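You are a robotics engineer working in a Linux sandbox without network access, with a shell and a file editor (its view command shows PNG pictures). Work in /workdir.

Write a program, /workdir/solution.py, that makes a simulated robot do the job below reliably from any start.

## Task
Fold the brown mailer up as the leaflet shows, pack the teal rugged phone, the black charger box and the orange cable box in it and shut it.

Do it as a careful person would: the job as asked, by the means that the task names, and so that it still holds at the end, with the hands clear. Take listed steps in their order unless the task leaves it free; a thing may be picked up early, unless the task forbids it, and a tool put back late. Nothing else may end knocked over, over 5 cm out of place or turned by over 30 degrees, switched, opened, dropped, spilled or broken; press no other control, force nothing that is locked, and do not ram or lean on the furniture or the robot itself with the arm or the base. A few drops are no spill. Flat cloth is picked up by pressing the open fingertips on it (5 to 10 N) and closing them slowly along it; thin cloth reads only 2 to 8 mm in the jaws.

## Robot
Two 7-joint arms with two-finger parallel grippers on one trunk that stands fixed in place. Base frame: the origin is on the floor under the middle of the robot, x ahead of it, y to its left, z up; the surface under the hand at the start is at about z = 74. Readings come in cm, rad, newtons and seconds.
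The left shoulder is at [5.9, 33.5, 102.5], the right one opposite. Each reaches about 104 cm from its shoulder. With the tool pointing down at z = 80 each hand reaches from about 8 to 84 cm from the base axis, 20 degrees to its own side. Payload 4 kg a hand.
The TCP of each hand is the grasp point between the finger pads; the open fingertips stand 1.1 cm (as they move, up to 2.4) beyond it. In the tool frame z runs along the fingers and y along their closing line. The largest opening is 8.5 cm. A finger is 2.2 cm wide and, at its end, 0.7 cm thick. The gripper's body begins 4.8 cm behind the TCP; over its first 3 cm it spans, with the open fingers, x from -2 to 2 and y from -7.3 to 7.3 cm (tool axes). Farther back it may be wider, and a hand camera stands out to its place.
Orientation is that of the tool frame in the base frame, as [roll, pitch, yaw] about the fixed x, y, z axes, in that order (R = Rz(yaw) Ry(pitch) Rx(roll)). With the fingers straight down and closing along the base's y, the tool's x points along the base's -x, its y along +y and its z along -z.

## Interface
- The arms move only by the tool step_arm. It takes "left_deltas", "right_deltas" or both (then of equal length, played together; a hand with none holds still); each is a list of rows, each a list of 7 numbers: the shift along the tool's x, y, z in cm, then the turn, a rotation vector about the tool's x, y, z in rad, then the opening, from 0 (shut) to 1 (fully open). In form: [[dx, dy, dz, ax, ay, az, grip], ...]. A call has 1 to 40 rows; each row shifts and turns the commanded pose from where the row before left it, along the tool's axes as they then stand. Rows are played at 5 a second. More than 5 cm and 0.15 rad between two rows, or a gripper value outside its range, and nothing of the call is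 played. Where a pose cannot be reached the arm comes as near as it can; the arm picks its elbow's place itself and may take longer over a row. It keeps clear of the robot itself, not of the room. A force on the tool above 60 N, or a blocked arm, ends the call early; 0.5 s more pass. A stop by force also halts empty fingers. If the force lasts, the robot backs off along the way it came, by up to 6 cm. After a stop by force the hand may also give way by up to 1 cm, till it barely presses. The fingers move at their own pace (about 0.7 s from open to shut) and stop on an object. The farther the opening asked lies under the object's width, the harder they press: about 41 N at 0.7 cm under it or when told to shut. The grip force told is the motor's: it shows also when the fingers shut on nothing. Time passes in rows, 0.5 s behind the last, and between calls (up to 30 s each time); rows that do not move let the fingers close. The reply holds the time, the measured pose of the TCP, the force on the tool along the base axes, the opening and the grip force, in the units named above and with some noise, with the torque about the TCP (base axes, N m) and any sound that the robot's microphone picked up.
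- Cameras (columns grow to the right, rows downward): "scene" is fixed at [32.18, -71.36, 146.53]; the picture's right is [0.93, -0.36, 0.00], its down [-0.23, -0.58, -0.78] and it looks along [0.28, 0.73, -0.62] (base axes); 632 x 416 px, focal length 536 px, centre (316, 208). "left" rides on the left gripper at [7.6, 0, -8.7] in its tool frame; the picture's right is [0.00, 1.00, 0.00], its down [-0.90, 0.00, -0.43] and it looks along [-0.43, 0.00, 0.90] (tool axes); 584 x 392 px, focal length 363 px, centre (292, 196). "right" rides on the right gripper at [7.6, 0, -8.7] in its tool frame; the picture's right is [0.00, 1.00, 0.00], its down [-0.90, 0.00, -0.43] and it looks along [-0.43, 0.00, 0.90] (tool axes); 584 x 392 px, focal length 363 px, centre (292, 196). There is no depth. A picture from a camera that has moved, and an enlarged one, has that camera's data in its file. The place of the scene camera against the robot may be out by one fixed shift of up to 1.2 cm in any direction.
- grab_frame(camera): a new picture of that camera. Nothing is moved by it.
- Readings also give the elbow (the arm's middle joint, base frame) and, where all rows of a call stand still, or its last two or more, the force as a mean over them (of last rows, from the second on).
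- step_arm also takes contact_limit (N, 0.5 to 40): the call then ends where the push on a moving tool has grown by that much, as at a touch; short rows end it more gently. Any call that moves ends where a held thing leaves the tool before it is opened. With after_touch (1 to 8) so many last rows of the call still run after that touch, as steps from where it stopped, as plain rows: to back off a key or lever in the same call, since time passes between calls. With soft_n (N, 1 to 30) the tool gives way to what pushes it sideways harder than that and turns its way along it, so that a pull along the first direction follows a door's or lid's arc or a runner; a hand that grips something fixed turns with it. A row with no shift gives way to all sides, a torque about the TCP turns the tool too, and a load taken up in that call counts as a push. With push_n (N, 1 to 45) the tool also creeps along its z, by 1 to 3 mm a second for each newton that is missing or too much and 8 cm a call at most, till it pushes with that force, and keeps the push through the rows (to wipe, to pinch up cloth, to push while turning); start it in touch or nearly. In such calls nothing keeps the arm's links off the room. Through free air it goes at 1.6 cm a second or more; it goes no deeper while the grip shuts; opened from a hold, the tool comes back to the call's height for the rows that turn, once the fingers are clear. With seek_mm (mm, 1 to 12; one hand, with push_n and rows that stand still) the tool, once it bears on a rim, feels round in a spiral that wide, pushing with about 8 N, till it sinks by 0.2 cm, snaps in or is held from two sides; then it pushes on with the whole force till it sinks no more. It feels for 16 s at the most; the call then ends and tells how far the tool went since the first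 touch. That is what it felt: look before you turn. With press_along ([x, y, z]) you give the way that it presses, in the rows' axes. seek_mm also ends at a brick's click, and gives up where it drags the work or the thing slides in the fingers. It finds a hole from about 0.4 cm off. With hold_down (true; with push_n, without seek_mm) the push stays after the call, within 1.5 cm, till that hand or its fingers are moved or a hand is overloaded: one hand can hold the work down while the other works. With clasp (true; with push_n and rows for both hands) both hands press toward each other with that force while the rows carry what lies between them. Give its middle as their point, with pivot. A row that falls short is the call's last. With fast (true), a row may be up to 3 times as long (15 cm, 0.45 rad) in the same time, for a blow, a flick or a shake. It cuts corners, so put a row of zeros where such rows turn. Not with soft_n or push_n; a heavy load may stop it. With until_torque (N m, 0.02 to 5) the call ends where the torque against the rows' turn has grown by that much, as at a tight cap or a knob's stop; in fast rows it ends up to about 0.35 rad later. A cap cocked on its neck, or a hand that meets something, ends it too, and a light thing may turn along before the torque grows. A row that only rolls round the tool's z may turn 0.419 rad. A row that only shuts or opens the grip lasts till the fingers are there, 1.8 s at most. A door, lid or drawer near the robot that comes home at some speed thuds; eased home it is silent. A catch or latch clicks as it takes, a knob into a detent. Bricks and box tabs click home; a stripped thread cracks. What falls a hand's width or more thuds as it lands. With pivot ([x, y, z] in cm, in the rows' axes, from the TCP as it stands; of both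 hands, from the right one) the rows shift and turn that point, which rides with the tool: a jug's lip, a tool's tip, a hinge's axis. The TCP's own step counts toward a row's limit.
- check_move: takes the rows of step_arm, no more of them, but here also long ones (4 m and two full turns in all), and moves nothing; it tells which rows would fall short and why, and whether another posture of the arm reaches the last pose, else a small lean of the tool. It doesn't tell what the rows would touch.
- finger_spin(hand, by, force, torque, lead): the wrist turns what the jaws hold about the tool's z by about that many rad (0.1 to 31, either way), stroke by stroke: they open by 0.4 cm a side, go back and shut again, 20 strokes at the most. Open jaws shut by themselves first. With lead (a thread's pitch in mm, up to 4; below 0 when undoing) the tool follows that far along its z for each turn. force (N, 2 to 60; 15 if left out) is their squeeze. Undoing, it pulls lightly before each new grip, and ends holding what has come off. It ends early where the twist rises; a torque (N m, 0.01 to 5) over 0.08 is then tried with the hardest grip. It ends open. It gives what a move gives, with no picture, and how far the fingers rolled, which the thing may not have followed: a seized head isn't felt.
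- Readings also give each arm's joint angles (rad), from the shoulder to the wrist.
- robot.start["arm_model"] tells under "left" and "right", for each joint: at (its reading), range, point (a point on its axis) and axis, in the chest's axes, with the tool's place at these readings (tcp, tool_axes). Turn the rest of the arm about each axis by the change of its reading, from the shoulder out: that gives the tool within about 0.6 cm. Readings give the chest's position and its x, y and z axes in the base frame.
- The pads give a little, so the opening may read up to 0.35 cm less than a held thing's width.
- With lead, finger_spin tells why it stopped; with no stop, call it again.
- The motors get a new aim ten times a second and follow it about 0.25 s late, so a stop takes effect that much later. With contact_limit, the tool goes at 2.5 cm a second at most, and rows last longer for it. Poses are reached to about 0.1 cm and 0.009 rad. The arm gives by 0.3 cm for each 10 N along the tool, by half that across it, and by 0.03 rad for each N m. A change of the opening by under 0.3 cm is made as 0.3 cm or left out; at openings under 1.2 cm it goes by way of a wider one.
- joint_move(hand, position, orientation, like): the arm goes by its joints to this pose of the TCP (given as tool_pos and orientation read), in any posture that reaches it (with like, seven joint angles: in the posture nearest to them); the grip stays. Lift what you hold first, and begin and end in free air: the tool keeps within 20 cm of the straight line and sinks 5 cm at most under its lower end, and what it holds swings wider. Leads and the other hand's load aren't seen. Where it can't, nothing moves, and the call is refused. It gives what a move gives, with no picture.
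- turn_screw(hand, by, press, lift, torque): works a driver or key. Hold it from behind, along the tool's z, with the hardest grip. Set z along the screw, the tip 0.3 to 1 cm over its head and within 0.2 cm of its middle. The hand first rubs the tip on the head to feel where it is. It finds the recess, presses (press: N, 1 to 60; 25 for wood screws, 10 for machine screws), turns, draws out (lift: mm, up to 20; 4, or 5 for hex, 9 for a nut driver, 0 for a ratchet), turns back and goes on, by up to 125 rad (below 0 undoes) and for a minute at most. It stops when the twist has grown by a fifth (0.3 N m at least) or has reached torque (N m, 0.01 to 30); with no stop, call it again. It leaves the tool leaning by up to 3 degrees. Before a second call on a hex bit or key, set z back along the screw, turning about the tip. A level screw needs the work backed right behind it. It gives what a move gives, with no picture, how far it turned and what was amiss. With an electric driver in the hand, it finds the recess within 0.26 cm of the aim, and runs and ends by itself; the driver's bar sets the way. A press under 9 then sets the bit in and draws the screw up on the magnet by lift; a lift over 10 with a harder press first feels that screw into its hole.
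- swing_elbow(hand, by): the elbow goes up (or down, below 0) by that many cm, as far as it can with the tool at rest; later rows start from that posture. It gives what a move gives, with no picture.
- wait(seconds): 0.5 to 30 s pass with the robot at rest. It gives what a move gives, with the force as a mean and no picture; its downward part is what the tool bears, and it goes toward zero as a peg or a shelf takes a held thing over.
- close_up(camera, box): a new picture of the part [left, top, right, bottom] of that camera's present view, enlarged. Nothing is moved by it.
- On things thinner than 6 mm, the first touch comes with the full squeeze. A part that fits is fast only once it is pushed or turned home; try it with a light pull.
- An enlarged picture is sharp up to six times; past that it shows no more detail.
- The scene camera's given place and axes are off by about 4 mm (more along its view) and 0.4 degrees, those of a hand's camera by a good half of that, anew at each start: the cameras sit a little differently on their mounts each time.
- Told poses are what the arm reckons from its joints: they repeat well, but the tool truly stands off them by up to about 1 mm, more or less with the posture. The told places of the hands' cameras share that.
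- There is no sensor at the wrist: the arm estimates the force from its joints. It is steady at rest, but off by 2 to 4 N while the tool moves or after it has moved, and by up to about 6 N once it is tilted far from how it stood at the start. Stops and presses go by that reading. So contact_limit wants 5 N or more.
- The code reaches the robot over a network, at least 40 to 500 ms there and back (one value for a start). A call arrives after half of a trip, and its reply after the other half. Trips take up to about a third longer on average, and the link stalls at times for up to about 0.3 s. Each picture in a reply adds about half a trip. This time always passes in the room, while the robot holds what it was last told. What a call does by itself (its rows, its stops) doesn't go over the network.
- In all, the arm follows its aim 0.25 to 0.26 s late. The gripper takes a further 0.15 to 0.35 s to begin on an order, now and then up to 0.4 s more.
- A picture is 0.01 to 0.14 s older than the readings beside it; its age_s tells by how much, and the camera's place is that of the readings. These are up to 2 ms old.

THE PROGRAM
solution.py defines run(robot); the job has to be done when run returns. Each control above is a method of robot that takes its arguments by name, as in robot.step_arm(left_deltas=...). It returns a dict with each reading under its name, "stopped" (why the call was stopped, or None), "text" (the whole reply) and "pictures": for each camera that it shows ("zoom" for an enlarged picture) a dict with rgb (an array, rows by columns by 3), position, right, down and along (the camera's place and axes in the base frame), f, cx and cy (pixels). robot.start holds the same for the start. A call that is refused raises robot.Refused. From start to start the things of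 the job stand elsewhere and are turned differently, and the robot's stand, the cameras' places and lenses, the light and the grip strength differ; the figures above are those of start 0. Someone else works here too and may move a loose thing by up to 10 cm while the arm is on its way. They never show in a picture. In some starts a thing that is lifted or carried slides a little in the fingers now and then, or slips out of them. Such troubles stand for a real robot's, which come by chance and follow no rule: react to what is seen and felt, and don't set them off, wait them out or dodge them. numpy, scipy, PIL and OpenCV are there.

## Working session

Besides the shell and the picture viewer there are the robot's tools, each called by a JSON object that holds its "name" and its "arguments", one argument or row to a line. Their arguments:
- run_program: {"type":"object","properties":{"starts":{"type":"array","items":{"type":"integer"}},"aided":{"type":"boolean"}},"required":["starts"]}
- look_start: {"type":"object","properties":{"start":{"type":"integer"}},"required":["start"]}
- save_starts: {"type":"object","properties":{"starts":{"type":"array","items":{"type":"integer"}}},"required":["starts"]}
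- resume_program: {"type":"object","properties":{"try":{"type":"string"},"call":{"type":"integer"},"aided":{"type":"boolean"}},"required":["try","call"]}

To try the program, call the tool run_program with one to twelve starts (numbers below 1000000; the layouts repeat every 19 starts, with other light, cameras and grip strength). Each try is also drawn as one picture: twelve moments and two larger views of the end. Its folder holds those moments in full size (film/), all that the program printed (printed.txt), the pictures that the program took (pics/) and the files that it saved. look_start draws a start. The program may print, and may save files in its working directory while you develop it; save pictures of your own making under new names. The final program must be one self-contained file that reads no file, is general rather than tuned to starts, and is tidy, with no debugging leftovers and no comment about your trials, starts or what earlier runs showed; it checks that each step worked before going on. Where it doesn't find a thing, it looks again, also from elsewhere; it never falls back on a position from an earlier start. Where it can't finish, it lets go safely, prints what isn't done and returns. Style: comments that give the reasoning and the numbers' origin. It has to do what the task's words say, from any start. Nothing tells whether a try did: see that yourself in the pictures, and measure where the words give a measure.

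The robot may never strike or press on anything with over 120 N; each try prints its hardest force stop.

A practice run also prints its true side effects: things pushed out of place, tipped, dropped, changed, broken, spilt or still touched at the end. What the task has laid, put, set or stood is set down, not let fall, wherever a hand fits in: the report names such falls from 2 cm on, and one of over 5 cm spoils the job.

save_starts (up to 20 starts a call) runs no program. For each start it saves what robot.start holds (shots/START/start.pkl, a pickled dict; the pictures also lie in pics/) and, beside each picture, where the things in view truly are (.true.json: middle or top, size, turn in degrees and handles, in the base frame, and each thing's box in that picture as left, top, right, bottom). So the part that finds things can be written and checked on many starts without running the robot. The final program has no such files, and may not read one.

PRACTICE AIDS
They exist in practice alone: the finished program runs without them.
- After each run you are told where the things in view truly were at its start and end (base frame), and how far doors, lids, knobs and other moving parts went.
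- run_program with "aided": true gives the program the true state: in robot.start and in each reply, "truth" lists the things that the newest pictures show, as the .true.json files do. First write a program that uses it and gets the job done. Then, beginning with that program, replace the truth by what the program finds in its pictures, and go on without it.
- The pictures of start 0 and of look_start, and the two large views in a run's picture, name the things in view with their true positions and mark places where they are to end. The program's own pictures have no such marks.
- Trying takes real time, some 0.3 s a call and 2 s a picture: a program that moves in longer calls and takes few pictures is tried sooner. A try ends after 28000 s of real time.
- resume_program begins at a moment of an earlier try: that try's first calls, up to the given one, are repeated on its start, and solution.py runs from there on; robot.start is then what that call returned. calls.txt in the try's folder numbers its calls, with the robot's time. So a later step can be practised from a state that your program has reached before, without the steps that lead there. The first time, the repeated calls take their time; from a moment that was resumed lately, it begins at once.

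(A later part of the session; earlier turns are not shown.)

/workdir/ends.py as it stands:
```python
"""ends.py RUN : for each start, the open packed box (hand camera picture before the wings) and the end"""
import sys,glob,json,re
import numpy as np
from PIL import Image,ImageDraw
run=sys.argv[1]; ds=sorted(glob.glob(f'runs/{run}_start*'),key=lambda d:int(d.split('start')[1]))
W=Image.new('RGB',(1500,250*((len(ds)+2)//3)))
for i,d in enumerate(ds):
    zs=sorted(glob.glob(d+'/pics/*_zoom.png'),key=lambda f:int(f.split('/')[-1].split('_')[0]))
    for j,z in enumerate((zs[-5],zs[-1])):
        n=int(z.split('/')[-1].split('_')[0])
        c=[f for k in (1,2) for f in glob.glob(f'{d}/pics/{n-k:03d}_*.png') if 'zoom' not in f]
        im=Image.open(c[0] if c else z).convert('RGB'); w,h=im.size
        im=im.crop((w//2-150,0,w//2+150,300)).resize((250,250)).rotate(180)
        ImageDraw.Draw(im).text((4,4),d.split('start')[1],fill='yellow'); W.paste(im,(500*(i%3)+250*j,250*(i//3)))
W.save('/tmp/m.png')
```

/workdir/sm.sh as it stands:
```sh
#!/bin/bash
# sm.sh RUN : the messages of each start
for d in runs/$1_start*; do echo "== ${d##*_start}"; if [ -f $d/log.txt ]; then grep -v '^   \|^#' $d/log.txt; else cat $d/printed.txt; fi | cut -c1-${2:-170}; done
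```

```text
truly, at the end (base frame, cm): brown mailer left wall top middle [49.1, 6.3, 80.4], turned to 92.0 degrees (shut 90.0, open 0.0); brown mailer right wall top middle [49.6, -12.7, 80.4], turned to 91.4 degrees (shut 90.0, open 0.0); black cased phone middle [62.6, 42.5, 79.7], turned -90.0 degrees; blue narrow plug middle [43.2, 40.3, 74.4], turned -90.0 degrees; brown mailer left outer wall middle [49.1, 6.6, 77.3], turned to 89.6 degrees (shut 90.0, open 0.0); brown mailer left lid wing middle [49.2, 5.5, 77.9], turned to 89.0 degrees (shut 90.0, open 0.0); brown mailer right outer wall middle [49.6, -13.1, 77.3], turned to 89.6 degrees (shut 90.0, open 0.0); brown mailer left inner wall middle [49.1, 5.9, 77.3], turned to 87.4 degrees (shut 90.0, open 0.0); brown mailer right lid wing middle [49.7, -11.9, 77.9], turned to 89.4 degrees (shut 90.0, open 0.0); brown mailer right inner wall middle [49.6, -12.4, 77.3], turned to 88.0 degrees (shut 90.0, open 0.0); blue wide plug middle [43.2, 44.7, 74.4], turned -90.0 degrees; blue usb cable middle [35.1, 42.5, 74.2]; white cased phone middle [62.6, 51.5, 79.7], turned -90.0 degrees; yellow narrow plug middle [43.2, 50.1, 74.4], turned -90.0 degrees; brown mailer lid middle [49.4, -3.2, 80.2], turned to 91.5 degrees (shut 90.0, open 0.0); brown mailer back wall middle [55.2, -3.1, 77.3], turned to 90.8 degrees (shut 90.0, open 0.0)
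truly, parts that move: brown mailer left outer wall turns from 90 (shut) to 0 (open) degrees: -0 at the start, -0.1 to 90.4 on the way, 89.6 at the end; brown mailer left back ear turns from 90 (shut) to 0 (open) degrees: 0 at the start, -30.2 to 157.4 on the way, 89.5 at the end; brown mailer left wall top turns from 90 (shut) to 0 (open) degrees: -0 at the start, -0.2 to 98.1 on the way, 92 at the end; brown mailer left inner wall turns from 90 (shut) to 0 (open) degrees: 0 at the start, 0 to 102.7 on the way, 87.4 at the end; brown mailer back wall turns from 90 (shut) to 0 (open) degrees: -0 at the start, -0 to 147.8 on the way, 90.8 at the end; brown mailer left front ear turns from 90 (shut) to 0 (open) degrees: -0 at the start, -27.9 to 162.8 on the way, 89.5 at the end; brown mailer left lid wing turns from 90 (shut) to 0 (open) degrees: 0 at the start, 0 to 153.3 on the way, 89 at the end; brown mailer right inner wall turns from 90 (shut) to 0 (open) degrees: 0 at the start, 0 to 108.2 on the way, 88 at the end
packing the orange cable box: the orange cable box slipped out

start 778: the program ran to its end; ended at 838 s after 360 calls; force stops 0; side effects: none; picture: runs/061_start778/film.png
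truly, at the start (base frame, cm): brown mailer middle [35.4, 1.9, 74.1], turned -77.0 degrees; teal rugged phone middle [60.3, 32.4, 74.8], turned 148.0 degrees; brown mailer inside top [35.8, 2.0, 74.3], turned -77.0 degrees; black charger box middle [62.4, -15.3, 75.3], turned 9.0 degrees; orange cable box middle [41.7, -25.7, 74.9], turned -85.0 degrees; brown mailer left lid wing middle [50.4, 16.7, 74.1], turned to 0.0 degrees (shut 90.0, open 0.0); brown mailer left back ear middle [41.3, 15.7, 74.1], turned to 0.0 degrees (shut 90.0, open 0.0); brown mailer lid middle [52.9, 5.9, 74.1], turned to -0.0 degrees (shut 90.0, open 0.0); brown mailer tuck flap middle [61.2, 7.8, 74.1], turned to 0.0 degrees (shut 90.0, open 0.0); brown mailer back wall middle [44.2, 3.9, 74.1], turned to -0.0 degrees (shut 90.0, open 0.0); brown mailer right inner wall middle [39.9, -17.5, 74.1], turned to 0.0 degrees (shut 90.0, open 0.0); brown mailer left outer wall middle [32.4, 14.5, 74.1], turned to -0.0 degrees (shut 90.0, open 0.0); brown mailer right wall top middle [39.1, -14.2, 74.1], turned to 0.0 degrees (shut 90.0, open 0.0); brown mailer left wall top middle [31.7, 17.9, 74.1], turned to 0.0 degrees (shut 90.0, open 0.0); brown mailer left inner wall middle [30.9, 21.3, 74.1], turned to 0.0 degrees (shut 90.0, open 0.0); brown mailer right lid wing middle [55.4, -4.8, 74.1], turned to 0.0 degrees (shut 90.0, open 0.0)
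truly, at the end (base frame, cm): brown mailer right wall top middle [49.1, -5.2, 80.5], turned to 90.3 degrees (shut 90.0, open 0.0); brown mailer left wall top middle [49.4, 13.9, 80.4], turned to 92.5 degrees (shut 90.0, open 0.0); brown mailer right outer wall middle [49.1, -5.5, 77.3], turned to 89.6 degrees (shut 90.0, open 0.0); black cased phone middle [62.6, 52.5, 79.7], turned -90.0 degrees; brown mailer left outer wall middle [49.4, 14.2, 77.3], turned to 89.6 degrees (shut 90.0, open 0.0); brown mailer right lid wing middle [49.2, -4.4, 77.9], turned to 89.4 degrees (shut 90.0, open 0.0); blue narrow plug middle [43.2, 50.3, 74.4], turned -90.0 degrees; brown mailer left lid wing middle [49.5, 13.1, 77.9], turned to 89.0 degrees (shut 90.0, open 0.0); brown mailer right inner wall middle [49.1, -4.8, 77.3], turned to 89.0 degrees (shut 90.0, open 0.0); brown mailer left inner wall middle [49.4, 13.5, 77.3], turned to 86.8 degrees (shut 90.0, open 0.0); blue wide plug middle [43.2, 54.7, 74.4], turned -90.0 degrees; blue usb cable middle [35.1, 52.5, 74.2]; brown mailer lid middle [49.3, 4.4, 80.2], turned to 91.5 degrees (shut 90.0, open 0.0); white cased phone middle [62.6, 61.5, 79.7], turned -90.0 degrees; yellow narrow plug middle [43.2, 60.1, 74.4], turned -90.0 degrees; powerbank middle [47.0, -57.0, 75.5], turned -90.0 degrees
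truly, parts that move: brown mailer left lid wing turns from 90 (shut) to 0 (open) degrees: 0 at the start, -0.8 to 154.1 on the way, 89 at the end; brown mailer left back ear turns from 90 (shut) to 0 (open) degrees: 0 at the start, -27.8 to 155.6 on the way, 89.5 at the end; brown mailer lid turns from 90 (shut) to 0 (open) degrees: -0 at the start, -4.4 to 91.5 on the way, 91.5 at the end; brown mailer tuck flap turns from 90 (shut) to 0 (open) degrees: 0 at the start, -2.3 to 107.1 on the way, 88.1 at the end; brown mailer back wall turns from 90 (shut) to 0 (open) degrees: -0 at the start, -0 to 147.7 on the way, 90.8 at the end; brown mailer right inner wall turns from 90 (shut) to 0 (open) degrees: 0 at the start, 0 to 109.2 on the way, 89 at the end; brown mailer left outer wall turns from 90 (shut) to 0 (open) degrees: -0 at the start, -0.1 to 90.4 on the way, 89.6 at the end; brown mailer right wall top turns from 90 (shut) to 0 (open) degrees: 0 at the start, -0.2 to 98.7 on the way, 90.3 at the end

start 779: the program ran to its end; ended at 729 s after 333 calls; force stops 0; side effects: none; picture: runs/061_start779/film.png
truly, at the start (base frame, cm): brown mailer middle [48.4, 2.3, 74.1], turned -109.0 degrees; teal rugged phone middle [77.9, 25.4, 74.8], turned 133.0 degrees; brown mailer inside top [48.8, 2.2, 74.3], turned -109.0 degrees; black charger box middle [59.0, -28.4, 75.3], turned 136.0 degrees; orange cable box middle [76.9, -34.6, 74.9], turned 169.0 degrees; brown mailer left wall top middle [53.8, 17.9, 74.1], turned to -0.0 degrees (shut 90.0, open 0.0); brown mailer left inner wall middle [54.9, 21.1, 74.1], turned to 0.0 degrees (shut 90.0, open 0.0); brown mailer left outer wall middle [52.7, 14.6, 74.1], turned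 to -0.0 degrees (shut 90.0, open 0.0); brown mailer left front ear middle [43.9, 16.7, 74.1], turned to -0.0 degrees (shut 90.0, open 0.0); brown mailer left back ear middle [60.8, 10.9, 74.1], turned to 0.0 degrees (shut 90.0, open 0.0); brown mailer front wall middle [39.9, 5.3, 74.1], turned to 0.0 degrees (shut 90.0, open 0.0); brown mailer right inner wall middle [41.9, -16.5, 74.1], turned to 0.0 degrees (shut 90.0, open 0.0); brown mailer right wall top middle [43.0, -13.3, 74.1], turned to 0.0 degrees (shut 90.0, open 0.0); brown mailer right outer wall middle [44.1, -10.0, 74.1], turned to -0.0 degrees (shut 90.0, open 0.0); brown mailer back wall middle [57.0, -0.6, 74.1], turned to -0.0 degrees (shut 90.0, open 0.0); brown mailer right back ear middle [52.9, -12.0, 74.1], turned to -0.0 degrees (shut 90.0, open 0.0)
truly, at the end (base frame, cm): brown mailer right wall top middle [51.9, -7.8, 80.4], turned to 92.2 degrees (shut 90.0, open 0.0); brown mailer left wall top middle [52.9, 11.2, 80.4], turned to 91.9 degrees (shut 90.0, open 0.0); blue narrow plug middle [53.2, 45.3, 74.4], turned -90.0 degrees; brown mailer right outer wall middle [51.9, -8.1, 77.3], turned to 89.6 degrees (shut 90.0, open 0.0); brown mailer right lid wing middle [52.0, -7.0, 77.9], turned to 89.0 degrees (shut 90.0, open 0.0); brown mailer left outer wall middle [52.9, 11.5, 77.3], turned to 89.6 degrees (shut 90.0, open 0.0); brown mailer right inner wall middle [51.9, -7.4, 77.3], turned to 87.2 degrees (shut 90.0, open 0.0); brown mailer left lid wing middle [52.9, 10.4, 77.9], turned to 89.0 degrees (shut 90.0, open 0.0); brown mailer left inner wall middle [52.9, 10.8, 77.3], turned to 87.5 degrees (shut 90.0, open 0.0); blue usb cable middle [45.1, 47.5, 74.2]; blue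 wide plug middle [53.2, 49.7, 74.4], turned -90.0 degrees; black cased phone middle [72.6, 47.5, 79.7], turned -90.0 degrees; yellow narrow plug middle [53.2, 55.1, 74.4], turned -90.0 degrees; brown mailer lid middle [52.5, 1.7, 80.2], turned to 91.5 degrees (shut 90.0, open 0.0); yellow usb cable middle [45.1, 57.3, 74.2]; brown mailer back wall middle [58.2, 1.4, 77.3], turned to 90.8 degrees (shut 90.0, open 0.0)
truly, parts that move: brown mailer left wall top turns from 90 (shut) to 0 (open) degrees: -0 at the start, -0.2 to 98.5 on the way, 91.9 at the end; brown mailer left inner wall turns from 90 (shut) to 0 (open) degrees: 0 at the start, 0 to 109.8 on the way, 87.5 at the end; brown mailer left outer wall turns from 90 (shut) to 0 (open) degrees: -0 at the start, -0.1 to 90.4 on the way, 89.6 at the end; brown mailer left front ear turns from 90 (shut) to 0 (open) degrees: -0 at the start, -27.9 to 164.5 on the way, 89.5 at the end; brown mailer left back ear turns from 90 (shut) to 0 (open) degrees: 0 at the start, -28.4 to 154.2 on the way, 89.5 at the end; brown mailer front wall turns from 90 (shut) to 0 (open) degrees: 0 at the start, 0 to 147 on the way, 89.4 at the end; brown mailer right inner wall turns from 90 (shut) to 0 (open) degrees: 0 at the start, 0 to 110.3 on the way, 87.2 at the end; brown mailer right wall top turns from 90 (shut) to 0 (open) degrees: 0 at the start, -0.3 to 98.6 on the way, 92.2 at the end

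start 780: the program ran to its end; ended at 802 s after 365 calls; force stops 0; side effects: none; picture: runs/061_start780/film.png
truly, at the start (base frame, cm): brown mailer middle [49.4, -5.8, 74.1], turned -114.0 degrees; teal rugged phone middle [68.6, 33.0, 74.8], turned -16.0 degrees; brown mailer inside top [49.7, -6.0, 74.3], turned -114.0 degrees; black charger box middle [59.5, -36.5, 75.3], turned 8.0 degrees; orange cable box middle [70.3, -32.5, 74.9], turned 138.0 degrees; brown mailer right inner wall middle [41.4, -24.0, 74.1], turned to 0.0 degrees (shut 90.0, open 0.0); brown mailer right back ear middle [52.7, -20.5, 74.1], turned to 0.0 degrees (shut 90.0, open 0.0); brown mailer right wall top middle [42.8, -20.9, 74.1], turned to 0.0 degrees (shut 90.0, open 0.0); powerbank lid middle [46.0, -55.0, 75.2], turned -87.0 degrees; brown mailer right lid wing middle [61.5, -23.1, 74.1], turned to 0.0 degrees (shut 90.0, open 0.0); powerbank middle [57.0, -57.0, 75.5], turned -90.0 degrees; brown mailer left front ear middle [46.1, 8.9, 74.1], turned to -0.0 degrees (shut 90.0, open 0.0); brown mailer right outer wall middle [44.2, -17.7, 74.1], turned to -0.0 degrees (shut 90.0, open 0.0); brown mailer left outer wall middle [54.6, 6.1, 74.1], turned to -0.0 degrees (shut 90.0, open 0.0); cell clamp middle [57.0, -58.7, 75.5], turned -90.0 degrees; brown mailer left wall top middle [56.0, 9.3, 74.1], turned to 0.0 degrees (shut 90.0, open 0.0)
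truly, at the end (base frame, cm): brown mailer right wall top middle [51.3, -9.7, 80.4], turned to 92.3 degrees (shut 90.0, open 0.0); brown mailer left wall top middle [52.0, 9.3, 80.4], turned to 92.4 degrees (shut 90.0, open 0.0); brown mailer right outer wall middle [51.3, -10.0, 77.3], turned to 89.6 degrees (shut 90.0, open 0.0); brown mailer left outer wall middle [52.0, 9.7, 77.3], turned to 89.6 degrees (shut 90.0, open 0.0); brown mailer right lid wing middle [51.4, -8.9, 77.9], turned to 90.1 degrees (shut 90.0, open 0.0); brown mailer right inner wall middle [51.3, -9.3, 77.3], turned to 87.1 degrees (shut 90.0, open 0.0); brown mailer left lid wing middle [52.1, 8.6, 77.9], turned to 89.4 degrees (shut 90.0, open 0.0); brown mailer left inner wall middle [52.0, 9.0, 77.3], turned to 87.0 degrees (shut 90.0, open 0.0); blue narrow plug middle [53.2, 50.3, 74.4], turned -90.0 degrees; blue usb cable middle [45.1, 52.5, 74.2]; powerbank middle [57.0, -57.0, 75.5], turned -90.0 degrees; powerbank lid middle [46.0, -55.0, 75.2], turned -87.0 degrees; blue wide plug middle [53.2, 54.7, 74.4], turned -90.0 degrees; brown mailer lid middle [51.7, -0.2, 80.2], turned to 91.5 degrees (shut 90.0, open 0.0); black cased phone middle [72.6, 52.5, 79.7], turned -90.0 degrees; cell clamp middle [57.0, -58.7, 75.5], turned -90.0 degrees
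truly, parts that move: brown mailer right inner wall turns from 90 (shut) to 0 (open) degrees: 0 at the start, 0 to 108.9 on the way, 87.1 at the end; brown mailer right back ear turns from 90 (shut) to 0 (open) degrees: 0 at the start, -27.7 to 156.2 on the way, 89.5 at the end; brown mailer right wall top turns from 90 (shut) to 0 (open) degrees: 0 at the start, -0.3 to 98.8 on the way, 92.3 at the end; brown mailer right lid wing turns from 90 (shut) to 0 (open) degrees: 0 at the start, 0 to 156.3 on the way, 90.1 at the end; brown mailer left front ear turns from 90 (shut) to 0 (open) degrees: -0 at the start, -27.9 to 160.1 on the way, 89.5 at the end; brown mailer right outer wall turns from 90 (shut) to 0 (open) degrees: -0 at the start, -0.1 to 90.4 on the way, 89.6 at the end; brown mailer left outer wall turns from 90 (shut) to 0 (open) degrees: -0 at the start, -0.1 to 90.4 on the way, 89.6 at the end; brown mailer left wall top turns from 90 (shut) to 0 (open) degrees: 0 at the start, -0.5 to 98.5 on the way, 92.4 at the end

start 781: the program ran to its end; ended at 857 s after 429 calls; force stops 0; side effects: none; picture: runs/061_start781/film.png
truly, at the start (base frame, cm): brown mailer middle [35.5, -2.2, 74.1], turned -93.0 degrees; teal rugged phone middle [73.1, 34.9, 74.8], turned 6.0 degrees; brown mailer inside top [35.9, -2.2, 74.3], turned -93.0 degrees; orange cable box middle [56.8, -26.6, 74.9], turned 56.0 degrees; brown mailer right lid wing middle [53.0, -14.0, 74.1], turned to 0.0 degrees (shut 90.0, open 0.0); brown mailer left back ear middle [45.0, 9.5, 74.1], turned to 0.0 degrees (shut 90.0, open 0.0); brown mailer right back ear middle [43.9, -14.7, 74.1], turned to -0.0 degrees (shut 90.0, open 0.0); brown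 mailer left outer wall middle [36.1, 10.8, 74.1], turned to -0.0 degrees (shut 90.0, open 0.0); brown mailer left wall top middle [36.2, 14.3, 74.1], turned to 0.0 degrees (shut 90.0, open 0.0); brown mailer left inner wall middle [36.4, 17.7, 74.1], turned to 0.0 degrees (shut 90.0, open 0.0); brown mailer left lid wing middle [54.0, 8.1, 74.1], turned to 0.0 degrees (shut 90.0, open 0.0); brown mailer right inner wall middle [34.6, -22.1, 74.1], turned to 0.0 degrees (shut 90.0, open 0.0); brown mailer back wall middle [44.6, -2.6, 74.1], turned to -0.0 degrees (shut 90.0, open 0.0); brown mailer right wall top middle [34.8, -18.6, 74.1], turned to 0.0 degrees (shut 90.0, open 0.0); brown mailer lid middle [53.4, -3.0, 74.1], turned to -0.0 degrees (shut 90.0, open 0.0); brown mailer left front ear middle [27.1, 10.3, 74.1], turned to -0.0 degrees (shut 90.0, open 0.0)
truly, at the end (base frame, cm): black cased phone middle [62.6, 47.5, 79.7], turned -90.0 degrees; brown mailer right wall top middle [49.0, -5.5, 80.4], turned to 92.0 degrees (shut 90.0, open 0.0); brown mailer left wall top middle [49.3, 13.6, 80.4], turned to 92.5 degrees (shut 90.0, open 0.0); blue narrow plug middle [43.2, 45.3, 74.4], turned -90.0 degrees; brown mailer right outer wall middle [49.0, -5.8, 77.3], turned to 89.6 degrees (shut 90.0, open 0.0); blue wide plug middle [43.2, 49.7, 74.4], turned -90.0 degrees; brown mailer left outer wall middle [49.3, 13.9, 77.3], turned to 89.6 degrees (shut 90.0, open 0.0); brown mailer right lid wing middle [49.1, -4.7, 77.9], turned to 89.0 degrees (shut 90.0, open 0.0); brown mailer right inner wall middle [49.0, -5.1, 77.3], turned to 87.3 degrees (shut 90.0, open 0.0); brown mailer left lid wing middle [49.4, 12.8, 77.9], turned to 89.0 degrees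 (shut 90.0, open 0.0); brown mailer left inner wall middle [49.3, 13.2, 77.3], turned to 86.8 degrees (shut 90.0, open 0.0); blue usb cable middle [35.1, 47.5, 74.2]; white cased phone middle [62.6, 56.5, 79.7], turned -90.0 degrees; yellow narrow plug middle [43.2, 55.1, 74.4], turned -90.0 degrees; brown mailer lid middle [49.2, 4.1, 80.2], turned to 91.5 degrees (shut 90.0, open 0.0); yellow wide plug middle [43.2, 59.5, 74.4], turned -90.0 degrees
truly, parts that move: brown mailer right lid wing turns from 90 (shut) to 0 (open) degrees: 0 at the start, 0 to 154.8 on the way, 89 at the end; brown mailer left back ear turns from 90 (shut) to 0 (open) degrees: 0 at the start, -29.1 to 157.2 on the way, 89.5 at the end; brown mailer right back ear turns from 90 (shut) to 0 (open) degrees: -0 at the start, -30.7 to 157.2 on the way, 89.5 at the end; brown mailer left outer wall turns from 90 (shut) to 0 (open) degrees: -0 at the start, -0.1 to 90.4 on the way, 89.6 at the end; brown mailer left wall top turns from 90 (shut) to 0 (open) degrees: 0 at the start, -0.2 to 98.5 on the way, 92.5 at the end; brown mailer left inner wall turns from 90 (shut) to 0 (open) degrees: 0 at the start, 0 to 107 on the way, 86.8 at the end; brown mailer left lid wing turns from 90 (shut) to 0 (open) degrees: 0 at the start, -0.5 to 153.8 on the way, 89 at the end; brown mailer right inner wall turns from 90 (shut) to 0 (open) degrees: 0 at the start, 0 to 107.5 on the way, 87.3 at the end
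packing the teal rugged phone: the teal rugged phone is not seen where it was
packing the black charger box: the black charger box slipped out
packing the orange cable box: the orange cable box slipped out

start 782: the program ran to its end; ended at 780 s after 358 calls; force stops 0; side effects: none; picture: runs/061_start782/film.png
truly, at the start (base frame, cm): brown mailer middle [32.3, -7.0, 74.1], turned -76.0 degrees; teal rugged phone middle [49.4, 30.5, 74.8], turned -115.0 degrees; brown mailer inside top [32.7, -6.9, 74.3], turned -76.0 degrees; black charger box middle [27.3, -34.7, 75.3], turned -48.0 degrees; orange cable box middle [48.3, -31.3, 74.9], turned 109.0 degrees; brown mailer left back ear middle [38.0, 6.9, 74.1], turned to 0.0 degrees (shut 90.0, open 0.0); brown mailer back wall middle [41.1, -4.8, 74.1], turned to -0.0 degrees (shut 90.0, open 0.0); brown mailer left outer wall middle [29.1, 5.6, 74.1], turned to -0.0 degrees (shut 90.0, open 0.0); brown mailer left lid wing middle [47.1, 8.1, 74.1], turned to 0.0 degrees (shut 90.0, open 0.0); brown mailer left wall top middle [28.3, 9.0, 74.1], turned to -0.0 degrees (shut 90.0, open 0.0); brown mailer lid middle [49.7, -2.6, 74.1], turned to -0.0 degrees (shut 90.0, open 0.0); brown mailer left inner wall middle [27.5, 12.3, 74.1], turned to 0.0 degrees (shut 90.0, open 0.0); brown mailer right inner wall middle [37.1, -26.3, 74.1], turned to 0.0 degrees (shut 90.0, open 0.0); brown mailer left front ear middle [20.7, 2.6, 74.1], turned to -0.0 degrees (shut 90.0, open 0.0); brown mailer front wall middle [23.5, -9.2, 74.1], turned to 0.0 degrees (shut 90.0, open 0.0); brown mailer right wall top middle [36.2, -23.0, 74.1], turned to 0.0 degrees (shut 90.0, open 0.0)
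truly, at the end (base frame, cm): brown mailer right wall top middle [46.8, -10.4, 80.4], turned to 91.5 degrees (shut 90.0, open 0.0); brown mailer left wall top middle [47.1, 8.6, 80.4], turned to 92.5 degrees (shut 90.0, open 0.0); black cased phone middle [57.6, 47.5, 79.7], turned -90.0 degrees; brown mailer right outer wall middle [46.8, -10.7, 77.3], turned to 89.6 degrees (shut 90.0, open 0.0); brown mailer left outer wall middle [47.1, 9.0, 77.3], turned to 89.6 degrees (shut 90.0, open 0.0); brown mailer right lid wing middle [46.9, -9.6, 77.9], turned to 89.5 degrees (shut 90.0, open 0.0); brown mailer left lid wing middle [47.2, 7.9, 77.9], turned to 89.0 degrees (shut 90.0, open 0.0); brown mailer right inner wall middle [46.8, -10.0, 77.3], turned to 87.8 degrees (shut 90.0, open 0.0); brown mailer left inner wall middle [47.1, 8.3, 77.3], turned to 86.8 degrees (shut 90.0, open 0.0); blue narrow plug middle [38.2, 45.3, 74.4], turned -90.0 degrees; blue wide plug middle [38.2, 49.7, 74.4], turned -90.0 degrees; white cased phone middle [57.6, 56.5, 79.7], turned -90.0 degrees; brown mailer lid middle [47.1, -0.9, 80.2], turned to 91.5 degrees (shut 90.0, open 0.0); blue usb cable middle [30.1, 47.5, 74.2]; yellow narrow plug middle [38.2, 55.1, 74.4], turned -90.0 degrees; brown mailer back wall middle [52.8, -1.0, 77.3], turned to 90.8 degrees (shut 90.0, open 0.0)
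truly, parts that move: brown mailer left back ear turns from 90 (shut) to 0 (open) degrees: 0 at the start, -27.8 to 158.1 on the way, 89.5 at the end; brown mailer back wall turns from 90 (shut) to 0 (open) degrees: -0 at the start, -0 to 148 on the way, 90.8 at the end; brown mailer left outer wall turns from 90 (shut) to 0 (open) degrees: -0 at the start, -0.1 to 90.4 on the way, 89.6 at the end; brown mailer left lid wing turns from 90 (shut) to 0 (open) degrees: 0 at the start, -1 to 153.1 on the way, 89 at the end; brown mailer left wall top turns from 90 (shut) to 0 (open) degrees: -0 at the start, -0.3 to 98.6 on the way, 92.5 at the end; brown mailer lid turns from 90 (shut) to 0 (open) degrees: -0 at the start, -3.9 to 91.5 on the way, 91.5 at the end; brown mailer left inner wall turns from 90 (shut) to 0 (open) degrees: 0 at the start, 0 to 108.9 on the way, 86.8 at the end; brown mailer right inner wall turns from 90 (shut) to 0 (open) degrees: 0 at the start, 0 to 109.5 on the way, 87.8 at the end

start 783: the program ran to its end; ended at 792 s after 350 calls; force stops 0; side effects: none; picture: runs/061_start783/film.png
truly, at the start (base frame, cm): brown mailer middle [49.2, -2.1, 74.1], turned -118.0 degrees; teal rugged phone middle [64.2, 30.6, 74.8], turned -146.0 degrees; brown mailer inside top [49.5, -2.3, 74.3], turned -118.0 degrees; black charger box middle [50.2, -24.9, 75.3], turned -96.0 degrees; orange cable box middle [62.4, -44.0, 74.9], turned -169.0 degrees; brown mailer left front ear middle [46.9, 12.8, 74.1], turned to -0.0 degrees (shut 90.0, open 0.0); brown mailer front wall middle [41.2, 2.1, 74.1], turned to 0.0 degrees (shut 90.0, open 0.0); brown mailer left outer wall middle [55.2, 9.4, 74.1], turned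 to -0.0 degrees (shut 90.0, open 0.0); brown mailer left wall top middle [56.8, 12.5, 74.1], turned to -0.0 degrees (shut 90.0, open 0.0); brown mailer left inner wall middle [58.4, 15.5, 74.1], turned to 0.0 degrees (shut 90.0, open 0.0); brown mailer right inner wall middle [39.9, -19.8, 74.1], turned to 0.0 degrees (shut 90.0, open 0.0); brown mailer right wall top middle [41.5, -16.7, 74.1], turned to 0.0 degrees (shut 90.0, open 0.0); brown mailer right back ear middle [51.4, -17.0, 74.1], turned to -0.0 degrees (shut 90.0, open 0.0); brown mailer right outer wall middle [43.1, -13.6, 74.1], turned to -0.0 degrees (shut 90.0, open 0.0); brown mailer right lid wing middle [60.0, -20.3, 74.1], turned to 0.0 degrees (shut 90.0, open 0.0); brown mailer left back ear middle [62.7, 4.5, 74.1], turned to 0.0 degrees (shut 90.0, open 0.0)
truly, at the end (base frame, cm): blue narrow plug middle [53.2, 45.3, 74.4], turned -90.0 degrees; brown mailer right wall top middle [52.8, -4.6, 80.4], turned to 91.9 degrees (shut 90.0, open 0.0); brown mailer left wall top middle [52.2, 14.4, 80.4], turned to 92.3 degrees (shut 90.0, open 0.0); blue wide plug middle [53.2, 49.7, 74.4], turned -90.0 degrees; blue usb cable middle [45.1, 47.5, 74.2]; brown mailer right outer wall middle [52.8, -5.0, 77.3], turned to 89.6 degrees (shut 90.0, open 0.0); brown mailer left outer wall middle [52.2, 14.7, 77.3], turned to 89.6 degrees (shut 90.0, open 0.0); brown mailer right lid wing middle [52.9, -3.8, 77.9], turned to 89.4 degrees (shut 90.0, open 0.0); brown mailer right inner wall middle [52.8, -4.3, 77.3], turned to 87.4 degrees (shut 90.0, open 0.0); brown mailer left lid wing middle [52.4, 13.6, 77.9], turned to 89.5 degrees (shut 90.0, open 0.0); brown mailer left inner wall middle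 [52.3, 14.0, 77.3], turned to 87.0 degrees (shut 90.0, open 0.0); black cased phone middle [72.6, 47.5, 79.7], turned -90.0 degrees; yellow narrow plug middle [53.2, 55.1, 74.4], turned -90.0 degrees; yellow usb cable middle [45.1, 57.3, 74.2]; yellow wide plug middle [53.2, 59.5, 74.4], turned -90.0 degrees; brown mailer lid middle [52.6, 4.9, 80.2], turned to 91.5 degrees (shut 90.0, open 0.0)
truly, parts that move: brown mailer left front ear turns from 90 (shut) to 0 (open) degrees: -0 at the start, -27.9 to 160.5 on the way, 89.5 at the end; brown mailer front wall turns from 90 (shut) to 0 (open) degrees: 0 at the start, 0 to 146.8 on the way, 89.3 at the end; brown mailer left outer wall turns from 90 (shut) to 0 (open) degrees: -0 at the start, -0.1 to 90.4 on the way, 89.6 at the end; brown mailer left wall top turns from 90 (shut) to 0 (open) degrees: -0 at the start, -0.3 to 98.5 on the way, 92.3 at the end; brown mailer left inner wall turns from 90 (shut) to 0 (open) degrees: 0 at the start, 0 to 109.4 on the way, 87 at the end; brown mailer right inner wall turns from 90 (shut) to 0 (open) degrees: 0 at the start, 0 to 110.3 on the way, 87.4 at the end; brown mailer right wall top turns from 90 (shut) to 0 (open) degrees: 0 at the start, -0.4 to 98.6 on the way, 91.9 at the end; brown mailer right back ear turns from 90 (shut) to 0 (open) degrees: -0 at the start, -28.8 to 154.5 on the way, 89.5 at the end
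```

```bash
cd /workdir && ./sm.sh 061 && python3 ends.py 061
```

```text
== 772
== 773
== 774
packing the black charger box: the black charger box is not seen where it was
packing the orange cable box: the orange cable box slipped out
== 775
== 776
== 777
packing the orange cable box: the orange cable box slipped out
== 778
== 779
== 780
== 781
packing the teal rugged phone: the teal rugged phone is not seen where it was
packing the black charger box: the black charger box slipped out
packing the orange cable box: the orange cable box slipped out
== 782
== 783
```

View /tmp/m.png

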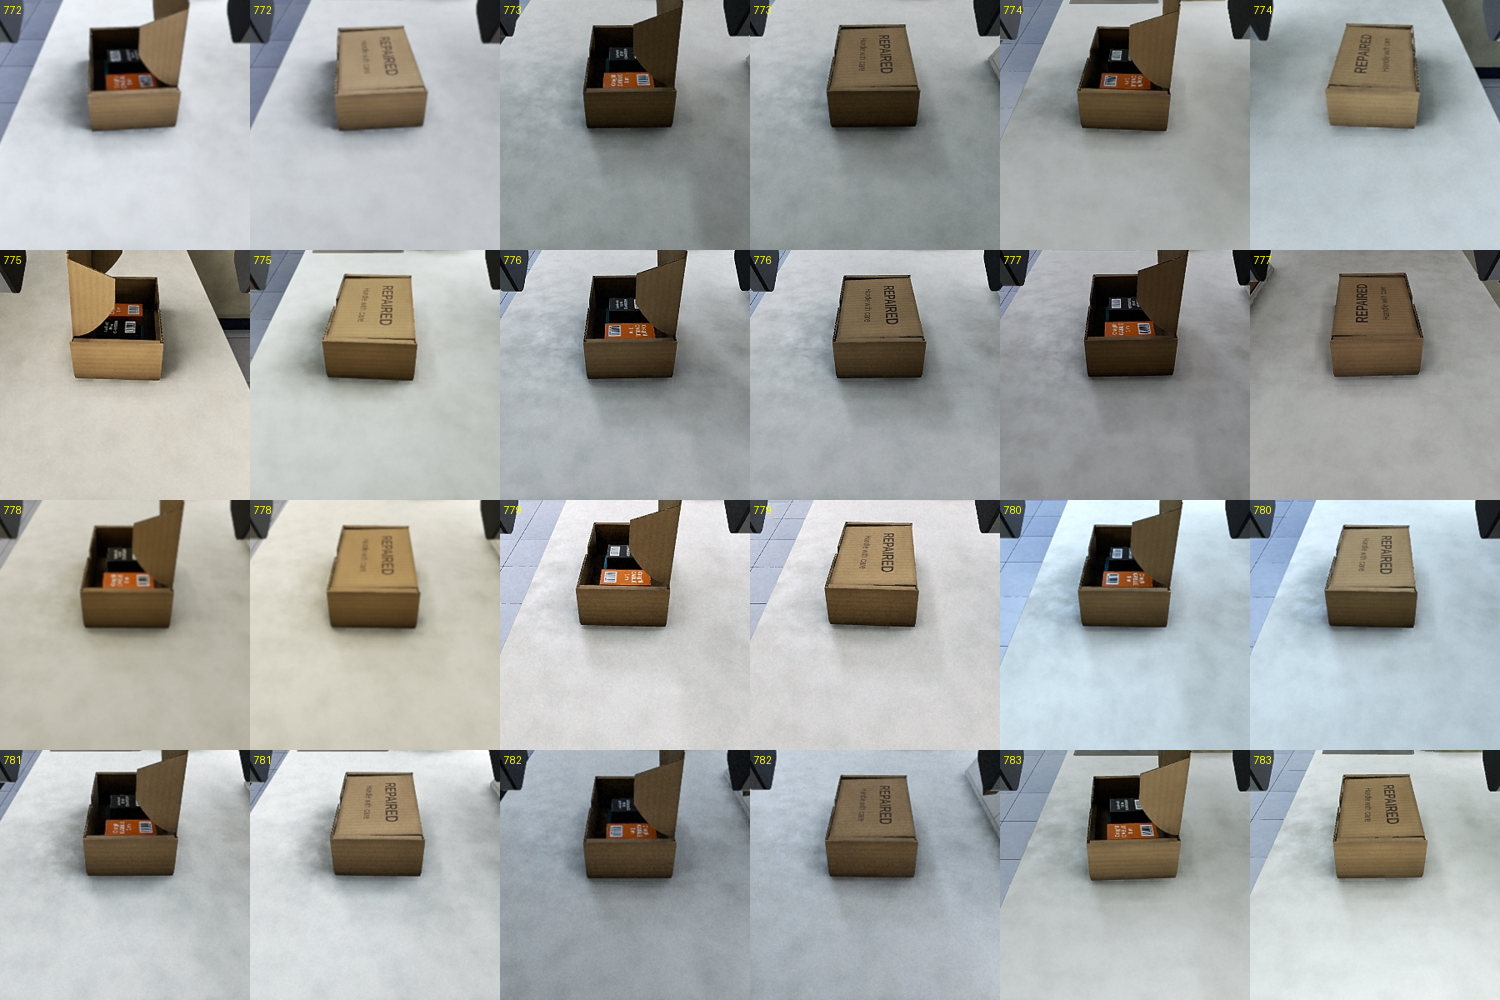

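View /workdir/runs/061_start781/film.png

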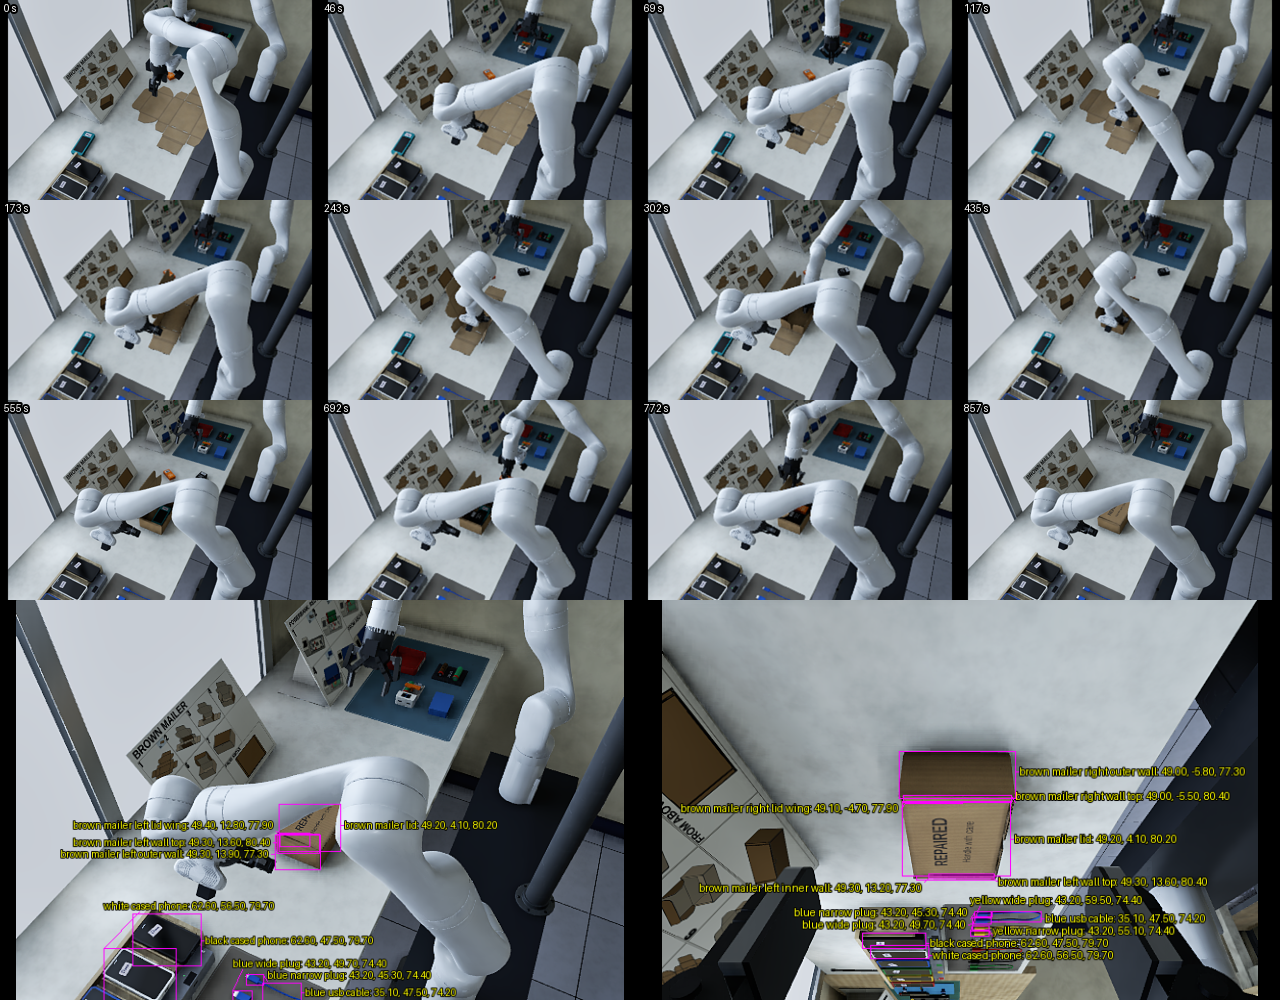

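```bash
cd /workdir && python3 -m py_compile solution.py && echo compiles; grep -n -i -E "open\(|pickle|truth|\.save|imwrite|np\.load|trial|debug|dbg|start [0-9]|run [0-9]|earlier run|TODO" solution.py; echo ---; grep -n -E "^(import|from) " solution.py; echo ---; grep -n "print(" solution.py; echo ---; python3 -m pyflakes solution.py 2>&1 | head; awk 'length>120' solution.py | wc -l; sed -n 1,60p solution.py
```

```text
compiles
---
8:from copy import copy
9:from functools import partial
10:from typing import NamedTuple
12:import cv2
13:import numpy as np
14:from scipy.optimize import least_squares
15:from scipy.spatial.transform import Rotation
---
909:                    print(f'While clearing the hands: {snag}')
918:                print(f'{name}: {snag}')
1513:        print(f'Stopped: {trouble}. Not done: {", ".join(name for name, _, _ in steps)}.')
---
python3.13: No module named pyflakes
0
"""Fold the brown mailer up, pack the phone and the two small boxes in it, and shut it.

Lengths are in cm, angles in degrees, forces in N. Most moves are written in the mailer's own
frame: origin on the table under the middle of its floor, X to the right, Y towards the lid, Z up.
A side is -1 (left) or +1 (right). The mailer's place and the angles of its creases are found by
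fitting a hinged model of the blank to its outline in the pictures.
"""
from copy import copy
from functools import partial
from typing import NamedTuple

import cv2
import numpy as np
from scipy.optimize import least_squares
from scipy.spatial.transform import Rotation

TABLE = 74.0
LEFT, RIGHT = -1, 1
NAME = {LEFT: 'left', RIGHT: 'right'}
X, Y, Z = np.eye(3)


class Snag(Exception):
    """A move or a step did not go as planned; the step may be tried again."""


class GiveUp(Exception):
    """The job can't be finished."""


def vec(*values):
    return np.array(values, float)


def unit(v):
    return np.asarray(v, float) / np.linalg.norm(v)


def turn(axis, degrees):
    return cv2.Rodrigues(np.radians(degrees) * np.asarray(axis, float))[0]


def wrap(angle, about=0.0):
    """The same angle, within half a turn of `about`."""
    return about + (angle - about + 180) % 360 - 180


def apart(a, b):
    """The distance between two things' places on the table."""
    return np.hypot(a['x'] - b['x'], a['y'] - b['y'])


def ramp(value, zero, one):
    return np.clip((value - zero) / (one - zero), 0, 1)


# ---------------------------------------------------------------------------- the things' shapes

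# The blank's measures, taken from pictures of it lying flat. Creases lie in the card's mid-plane.
CARD = 0.3
```

```bash
cd /workdir && ./sm.sh 060; sed -n 1330,1515p solution.py
```

```text
== 760
== 761
== 762
== 763
== 764
== 765
packing the orange cable box: the orange cable box slipped out
== 766
== 767
== 768
== 769
packing the orange cable box: the orange cable box is not seen where it was
== 770
== 771

    def is_packed(self, item):
        """Whether it was in the fingers until it was seen and felt to lie in its place."""
        self.look()
        return item in self.packed

    # ---- the lid

    def lid_grip(self, side, lid, flap, radius, grip):
        """The tool from above on the flap's middle, `radius` cm from its crease."""
        crease = LID_HINGE.next(lid, LID)
        # The deep grip needs the flap's room between the fingers; the shallow one leans to spare the wrist.
        R = aim(-crease.along(flap) - (0.3 if radius < 0 else 0.55) * side * X, side * X)
        return self.box.tip(crease.at(flap, radius, 0) + 1.5 * side * X, R, grip)

    @property
    def lid_angle(self):
        return self.angle('back') + self.angle('lid')

    def take_lid(self, side, radius):
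        hand = self.use(side)
        grasp = self.lid_grip(side, self.lid_angle, self.angle('flap'), radius, 0.7)
        above = grasp.drawn_back(9 - radius)
        hand.travel(above.shifted(self.box.R @ vec(10 * side, -2, 0)), above)
        hand.move(grasp)
        hand.pinch()
        return hand

    def leave_lid(self, hand):
        hand.grip(0.4, hold=0.4)
        hand.move(hand.pose.drawn_back(9), hand.pose.drawn_back(9).shifted(self.box.R @ vec(12 * hand.side, -2, 0)))
        self.park(hand.side)

    def fold_wing(self, side):
        """The other hand holds the lid by its flap: the packed box would slide at 1 N."""
        holder, hand, box, lid = self.take_lid(-side, -1), self.use(side), self.box, self.lid_angle
        wing = Crease(LID_HINGE.at(lid, 6.5, 0) + WING_X * side * X, side * X, LID_HINGE.normal(lid))
        R = aim(vec(-side, 0.1, -0.7), side * X)

        def push(angle):
            return box.tip(wing.at(angle, 4, CARD / 2 + 0.75 * abs(wing.normal(angle) @ R[:, 1])), R)

        hand.travel(box.tip(wing.at(-25, 12) + 4 * Z, R))
        hand.move(*map(push, (-35, 0, 20, 40, 60, 80, 100, 120, 135, 148, 160)), hold=4)
        hand.move(*map(push, (148, 135, 115, 95)), push(95).shifted(box.R @ vec(14 * side, 0, 7)))
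        self.state[f'{NAME[side]} wing'] = 90
        self.park(side)
        self.leave_lid(holder)

    def wing_is_in(self, side):
        self.look(choices(f'{NAME[side]} wing', 0, 30, 55, 75, 90))
        return self.angle(f'{NAME[side]} wing') > 80

    def bend_flap(self):
        """Bend the flap to 75 degrees, of which it keeps 36. The lid leans back meanwhile, to keep it unbent."""
        self.pin_wall()
        s, lid = self.worker, self.lid_angle
        hand = self.take_lid(s, 2)
        hand.move(*[self.lid_grip(s, lid - flap / 6, flap, 2, 0) for flap in (15, 30, 45, 60, 75)], hold=0.6)
        hand.move(self.lid_grip(s, lid - 4, 55, 2, 0), self.lid_grip(s, lid - 1, 36, 2, 0))
        if hand.width < 0.15:
            raise Snag('the flap slid out of the fingers')
        self.state['flap'] = 36
        self.leave_lid(hand)

    def flap_is_bent(self):
        """Whether it stayed in the fingers through the bend, and no picture shows it straight again."""
        self.look()
        return self.angle('flap') > 18

    def refold_flap(self, hand):
        """A lid that has been down before is slack, and ducks under the finger unless its flap stands at
        60 degrees. A push on the flap's edge, which aims at the lid's hinge, folds it that far."""
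        box, s, lid, flap = self.box, hand.side, self.lid_angle, self.angle('flap')

        def push(share, gap=0.0):
            edge = LID_HINGE.next(lid + share * (140 - lid), LID).at(flap + share * (122 - flap), FLAP, 0)
            return box.tip(edge + vec(2 * s, -1.1 - gap, -1.2), aim(vec(0, -0.15 * (1 - share), -1), -Y))

        hand.travel(push(0, 2).shifted(box.R @ vec(14 * s, 0, 6)), push(0, 2).shifted(4 * Z))
        hand.move(push(0, 2), *map(push, np.linspace(0, 1, 9)), step=1, hold=5)
        hand.move(*map(push, (0.8, 0.6, 0.4)), push(0.4, 2), push(0.4, 2).shifted(box.R @ vec(16 * s, 0, 6)), step=2)
        self.state.update(lid=140 - self.angle('back'), flap=65)
        self.park(s)
        self.look(choices('lid', 50, 40, 60), choices('flap', 65, 50, 35))

    def tuck_flap(self, hand, axes):
        """One finger of the open hand bends the flap in while it brings the lid down; the other ends the job."""
        s, box, grip = hand.side, self.box, 0.85
        hinge = Crease(LID_HINGE.point - 1.5 * s * X, Y)
        # The finger has to come down behind the flap, so that counts as no more bent than its crease can keep.
        lid, flap = self.lid_angle, min(self.angle('flap'), 36 if self.lid_angle < 120 else 70)
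        ready = max(45, flap)  # the lid's stiffness bends the flap to 45 degrees on the way down

        def on_flap(lid, flap):
            return hinge.next(lid, LID).at(flap, 3.6)

        def lead(share):
            """Until the flap is level it is the finger's outer side that touches it."""
            angle, bend = lid + share * (148 - lid), flap + share * (ready - flap)
            return box.pad(on_flap(angle, bend) + 0.75 * ramp(angle + bend, 185, 165) * Y, axes(), grip, -Y)

        def straddle(lid, flap, gap=0.0):
            """The front pad on the flap and the rear fingertip `gap` cm over the lid."""
            front, span = on_flap(lid, flap), grip * OPENING + 0.7
            offset = front - hinge.at(lid, 0, CARD / 2 + gap)
            across = offset @ hinge.normal(lid)
            line = -across * hinge.normal(lid) - np.sqrt(span ** 2 - across ** 2) * hinge.along(lid)
            return box.pad(front, axes(line[2] / line[1]), grip, -Y)

        behind = lead(0).shifted(-1.3 * box.R @ hinge.normal(lid + flap))
        hand.travel(behind.shifted(box.R @ vec(14 * s, 1, 5.5)), behind.shifted(box.R @ vec(s, 1, 4.5)))
        hand.move(behind, *map(lead, np.linspace(0.12, 1, 8)), step=2.5)
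        # At 32 degrees over the box the flap's edge swings in clear of the front wall.
        hand.move(*[box.pad(on_flap(148, bend), axes(), grip, -Y) for bend in (60, 75, 90, 100) if bend > ready],
                  straddle(149, 112, 0.2), straddle(155, 111), straddle(160, 108), step=0.7)
        R = box.R.T @ hand.pose.R
        rear = box.local(hand.pose.p) + R[:, 2] * tip_reach(grip) + R[:, 1] * np.sign(R[1, 1]) * grip * OPENING / 2
        hand.move(box.pad(rear, R, 1.0, Y), hold=0.4)
        hand.move(*[box.pad(hinge.at(angle, radius), R, 1.0, Y)
                    for angle, radius in ((165, 4.8), (172, 5.6), (177, 6.5), (180, 7))], step=0.5)
        hand.move(hand.pose.shifted(Z), step=0.3)
        hand.move(hand.pose.shifted(4 * Z), step=1)

    def shut_lid(self):
        def axes(slope=0.0):
            return aim(vec(-0.2 * s, slope, -1), s * X)

        self.pin_wall()
        s, box = self.worker, self.box
        # A lid that has missed the box rests 35 degrees over it; one that stays under 20 has its flap in.
        if 120 < self.lid_angle < 160:
            self.refold_flap(self.use(s))
        hand = self.use(s)
        if self.lid_angle < 160:
            self.tuck_flap(hand, axes)
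        else:
            hand.travel(box.tip(vec(14 * s, -4, 16), axes()))
        # Press it home at its front edge, long enough for its crease to set.
        hand.move(box.tip(vec(0, -4, 12), axes()))
        if not hand.lower(7, limit=10, step=0.5):
            raise Snag('the lid was not under the finger')
        hand.press(15, seconds=7)
        hand.move(hand.pose.shifted(2 * Z), step=0.4)
        hand.lift_off(2 * Z)
        hand.move(hand.pose.shifted(box.R @ vec(16 * s, 0, 8)))
        self.state.update(lid=90, flap=90)
        self.park(s)
        self.unpin()

    def lid_is_shut(self):
        self.look([{'lid': lid, 'flap': flap} for lid in (0, 30, 55) for flap in (35, 65)]
                  + [{'lid': lid, 'flap': 90} for lid in (65, 80, 90)])
        return self.angle('lid') > 85

    def steps(self):
        """The leaflet's steps in their order, each with its action and its check."""
        def both(name, action, check, first):
            return [(name.format(NAME[s]), partial(action, s), partial(check, s)) for s in (first, -first)]

        # The three don't fit side by side with room for the fingers, so the boxes go across the phone.
        on_phone = CARD + PHONE.height
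        places = {PHONE: (0, -0.3, CARD, False), CHARGER: (-3.2, 0, on_phone, True), CABLE: (3.2, 0, on_phone, True)}
        return [('folding up the front wall', self.fold_front_wall, self.front_wall_stands),
                ('folding up the back wall', self.fold_back_wall, self.back_wall_stands),
                *both('folding in the {} ears', self.fold_ears, self.ears_are_in, RIGHT),
                *both('locking the {} wall', self.fold_side_wall, self.side_wall_is_locked, LEFT),
                *[(f'packing the {item.name}', partial(self.pack, item, *place), partial(self.is_packed, item))
                  for item, place in places.items()],
                *both('folding in the {} wing', self.fold_wing, self.wing_is_in, RIGHT),
                ('bending the flap', self.bend_flap, self.flap_is_bent),
                ('shutting the lid', self.shut_lid, self.lid_is_shut)]


def run(robot):
    job = Job(robot)
    steps = job.steps()
    try:
        job.survey()
        while steps:
            job.step(*steps[0])
            steps.pop(0)
    except (GiveUp, Snag) as trouble:
        print(f'Stopped: {trouble}. Not done: {", ".join(name for name, _, _ in steps)}.')
    finally:
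        job.clear_hands()
```

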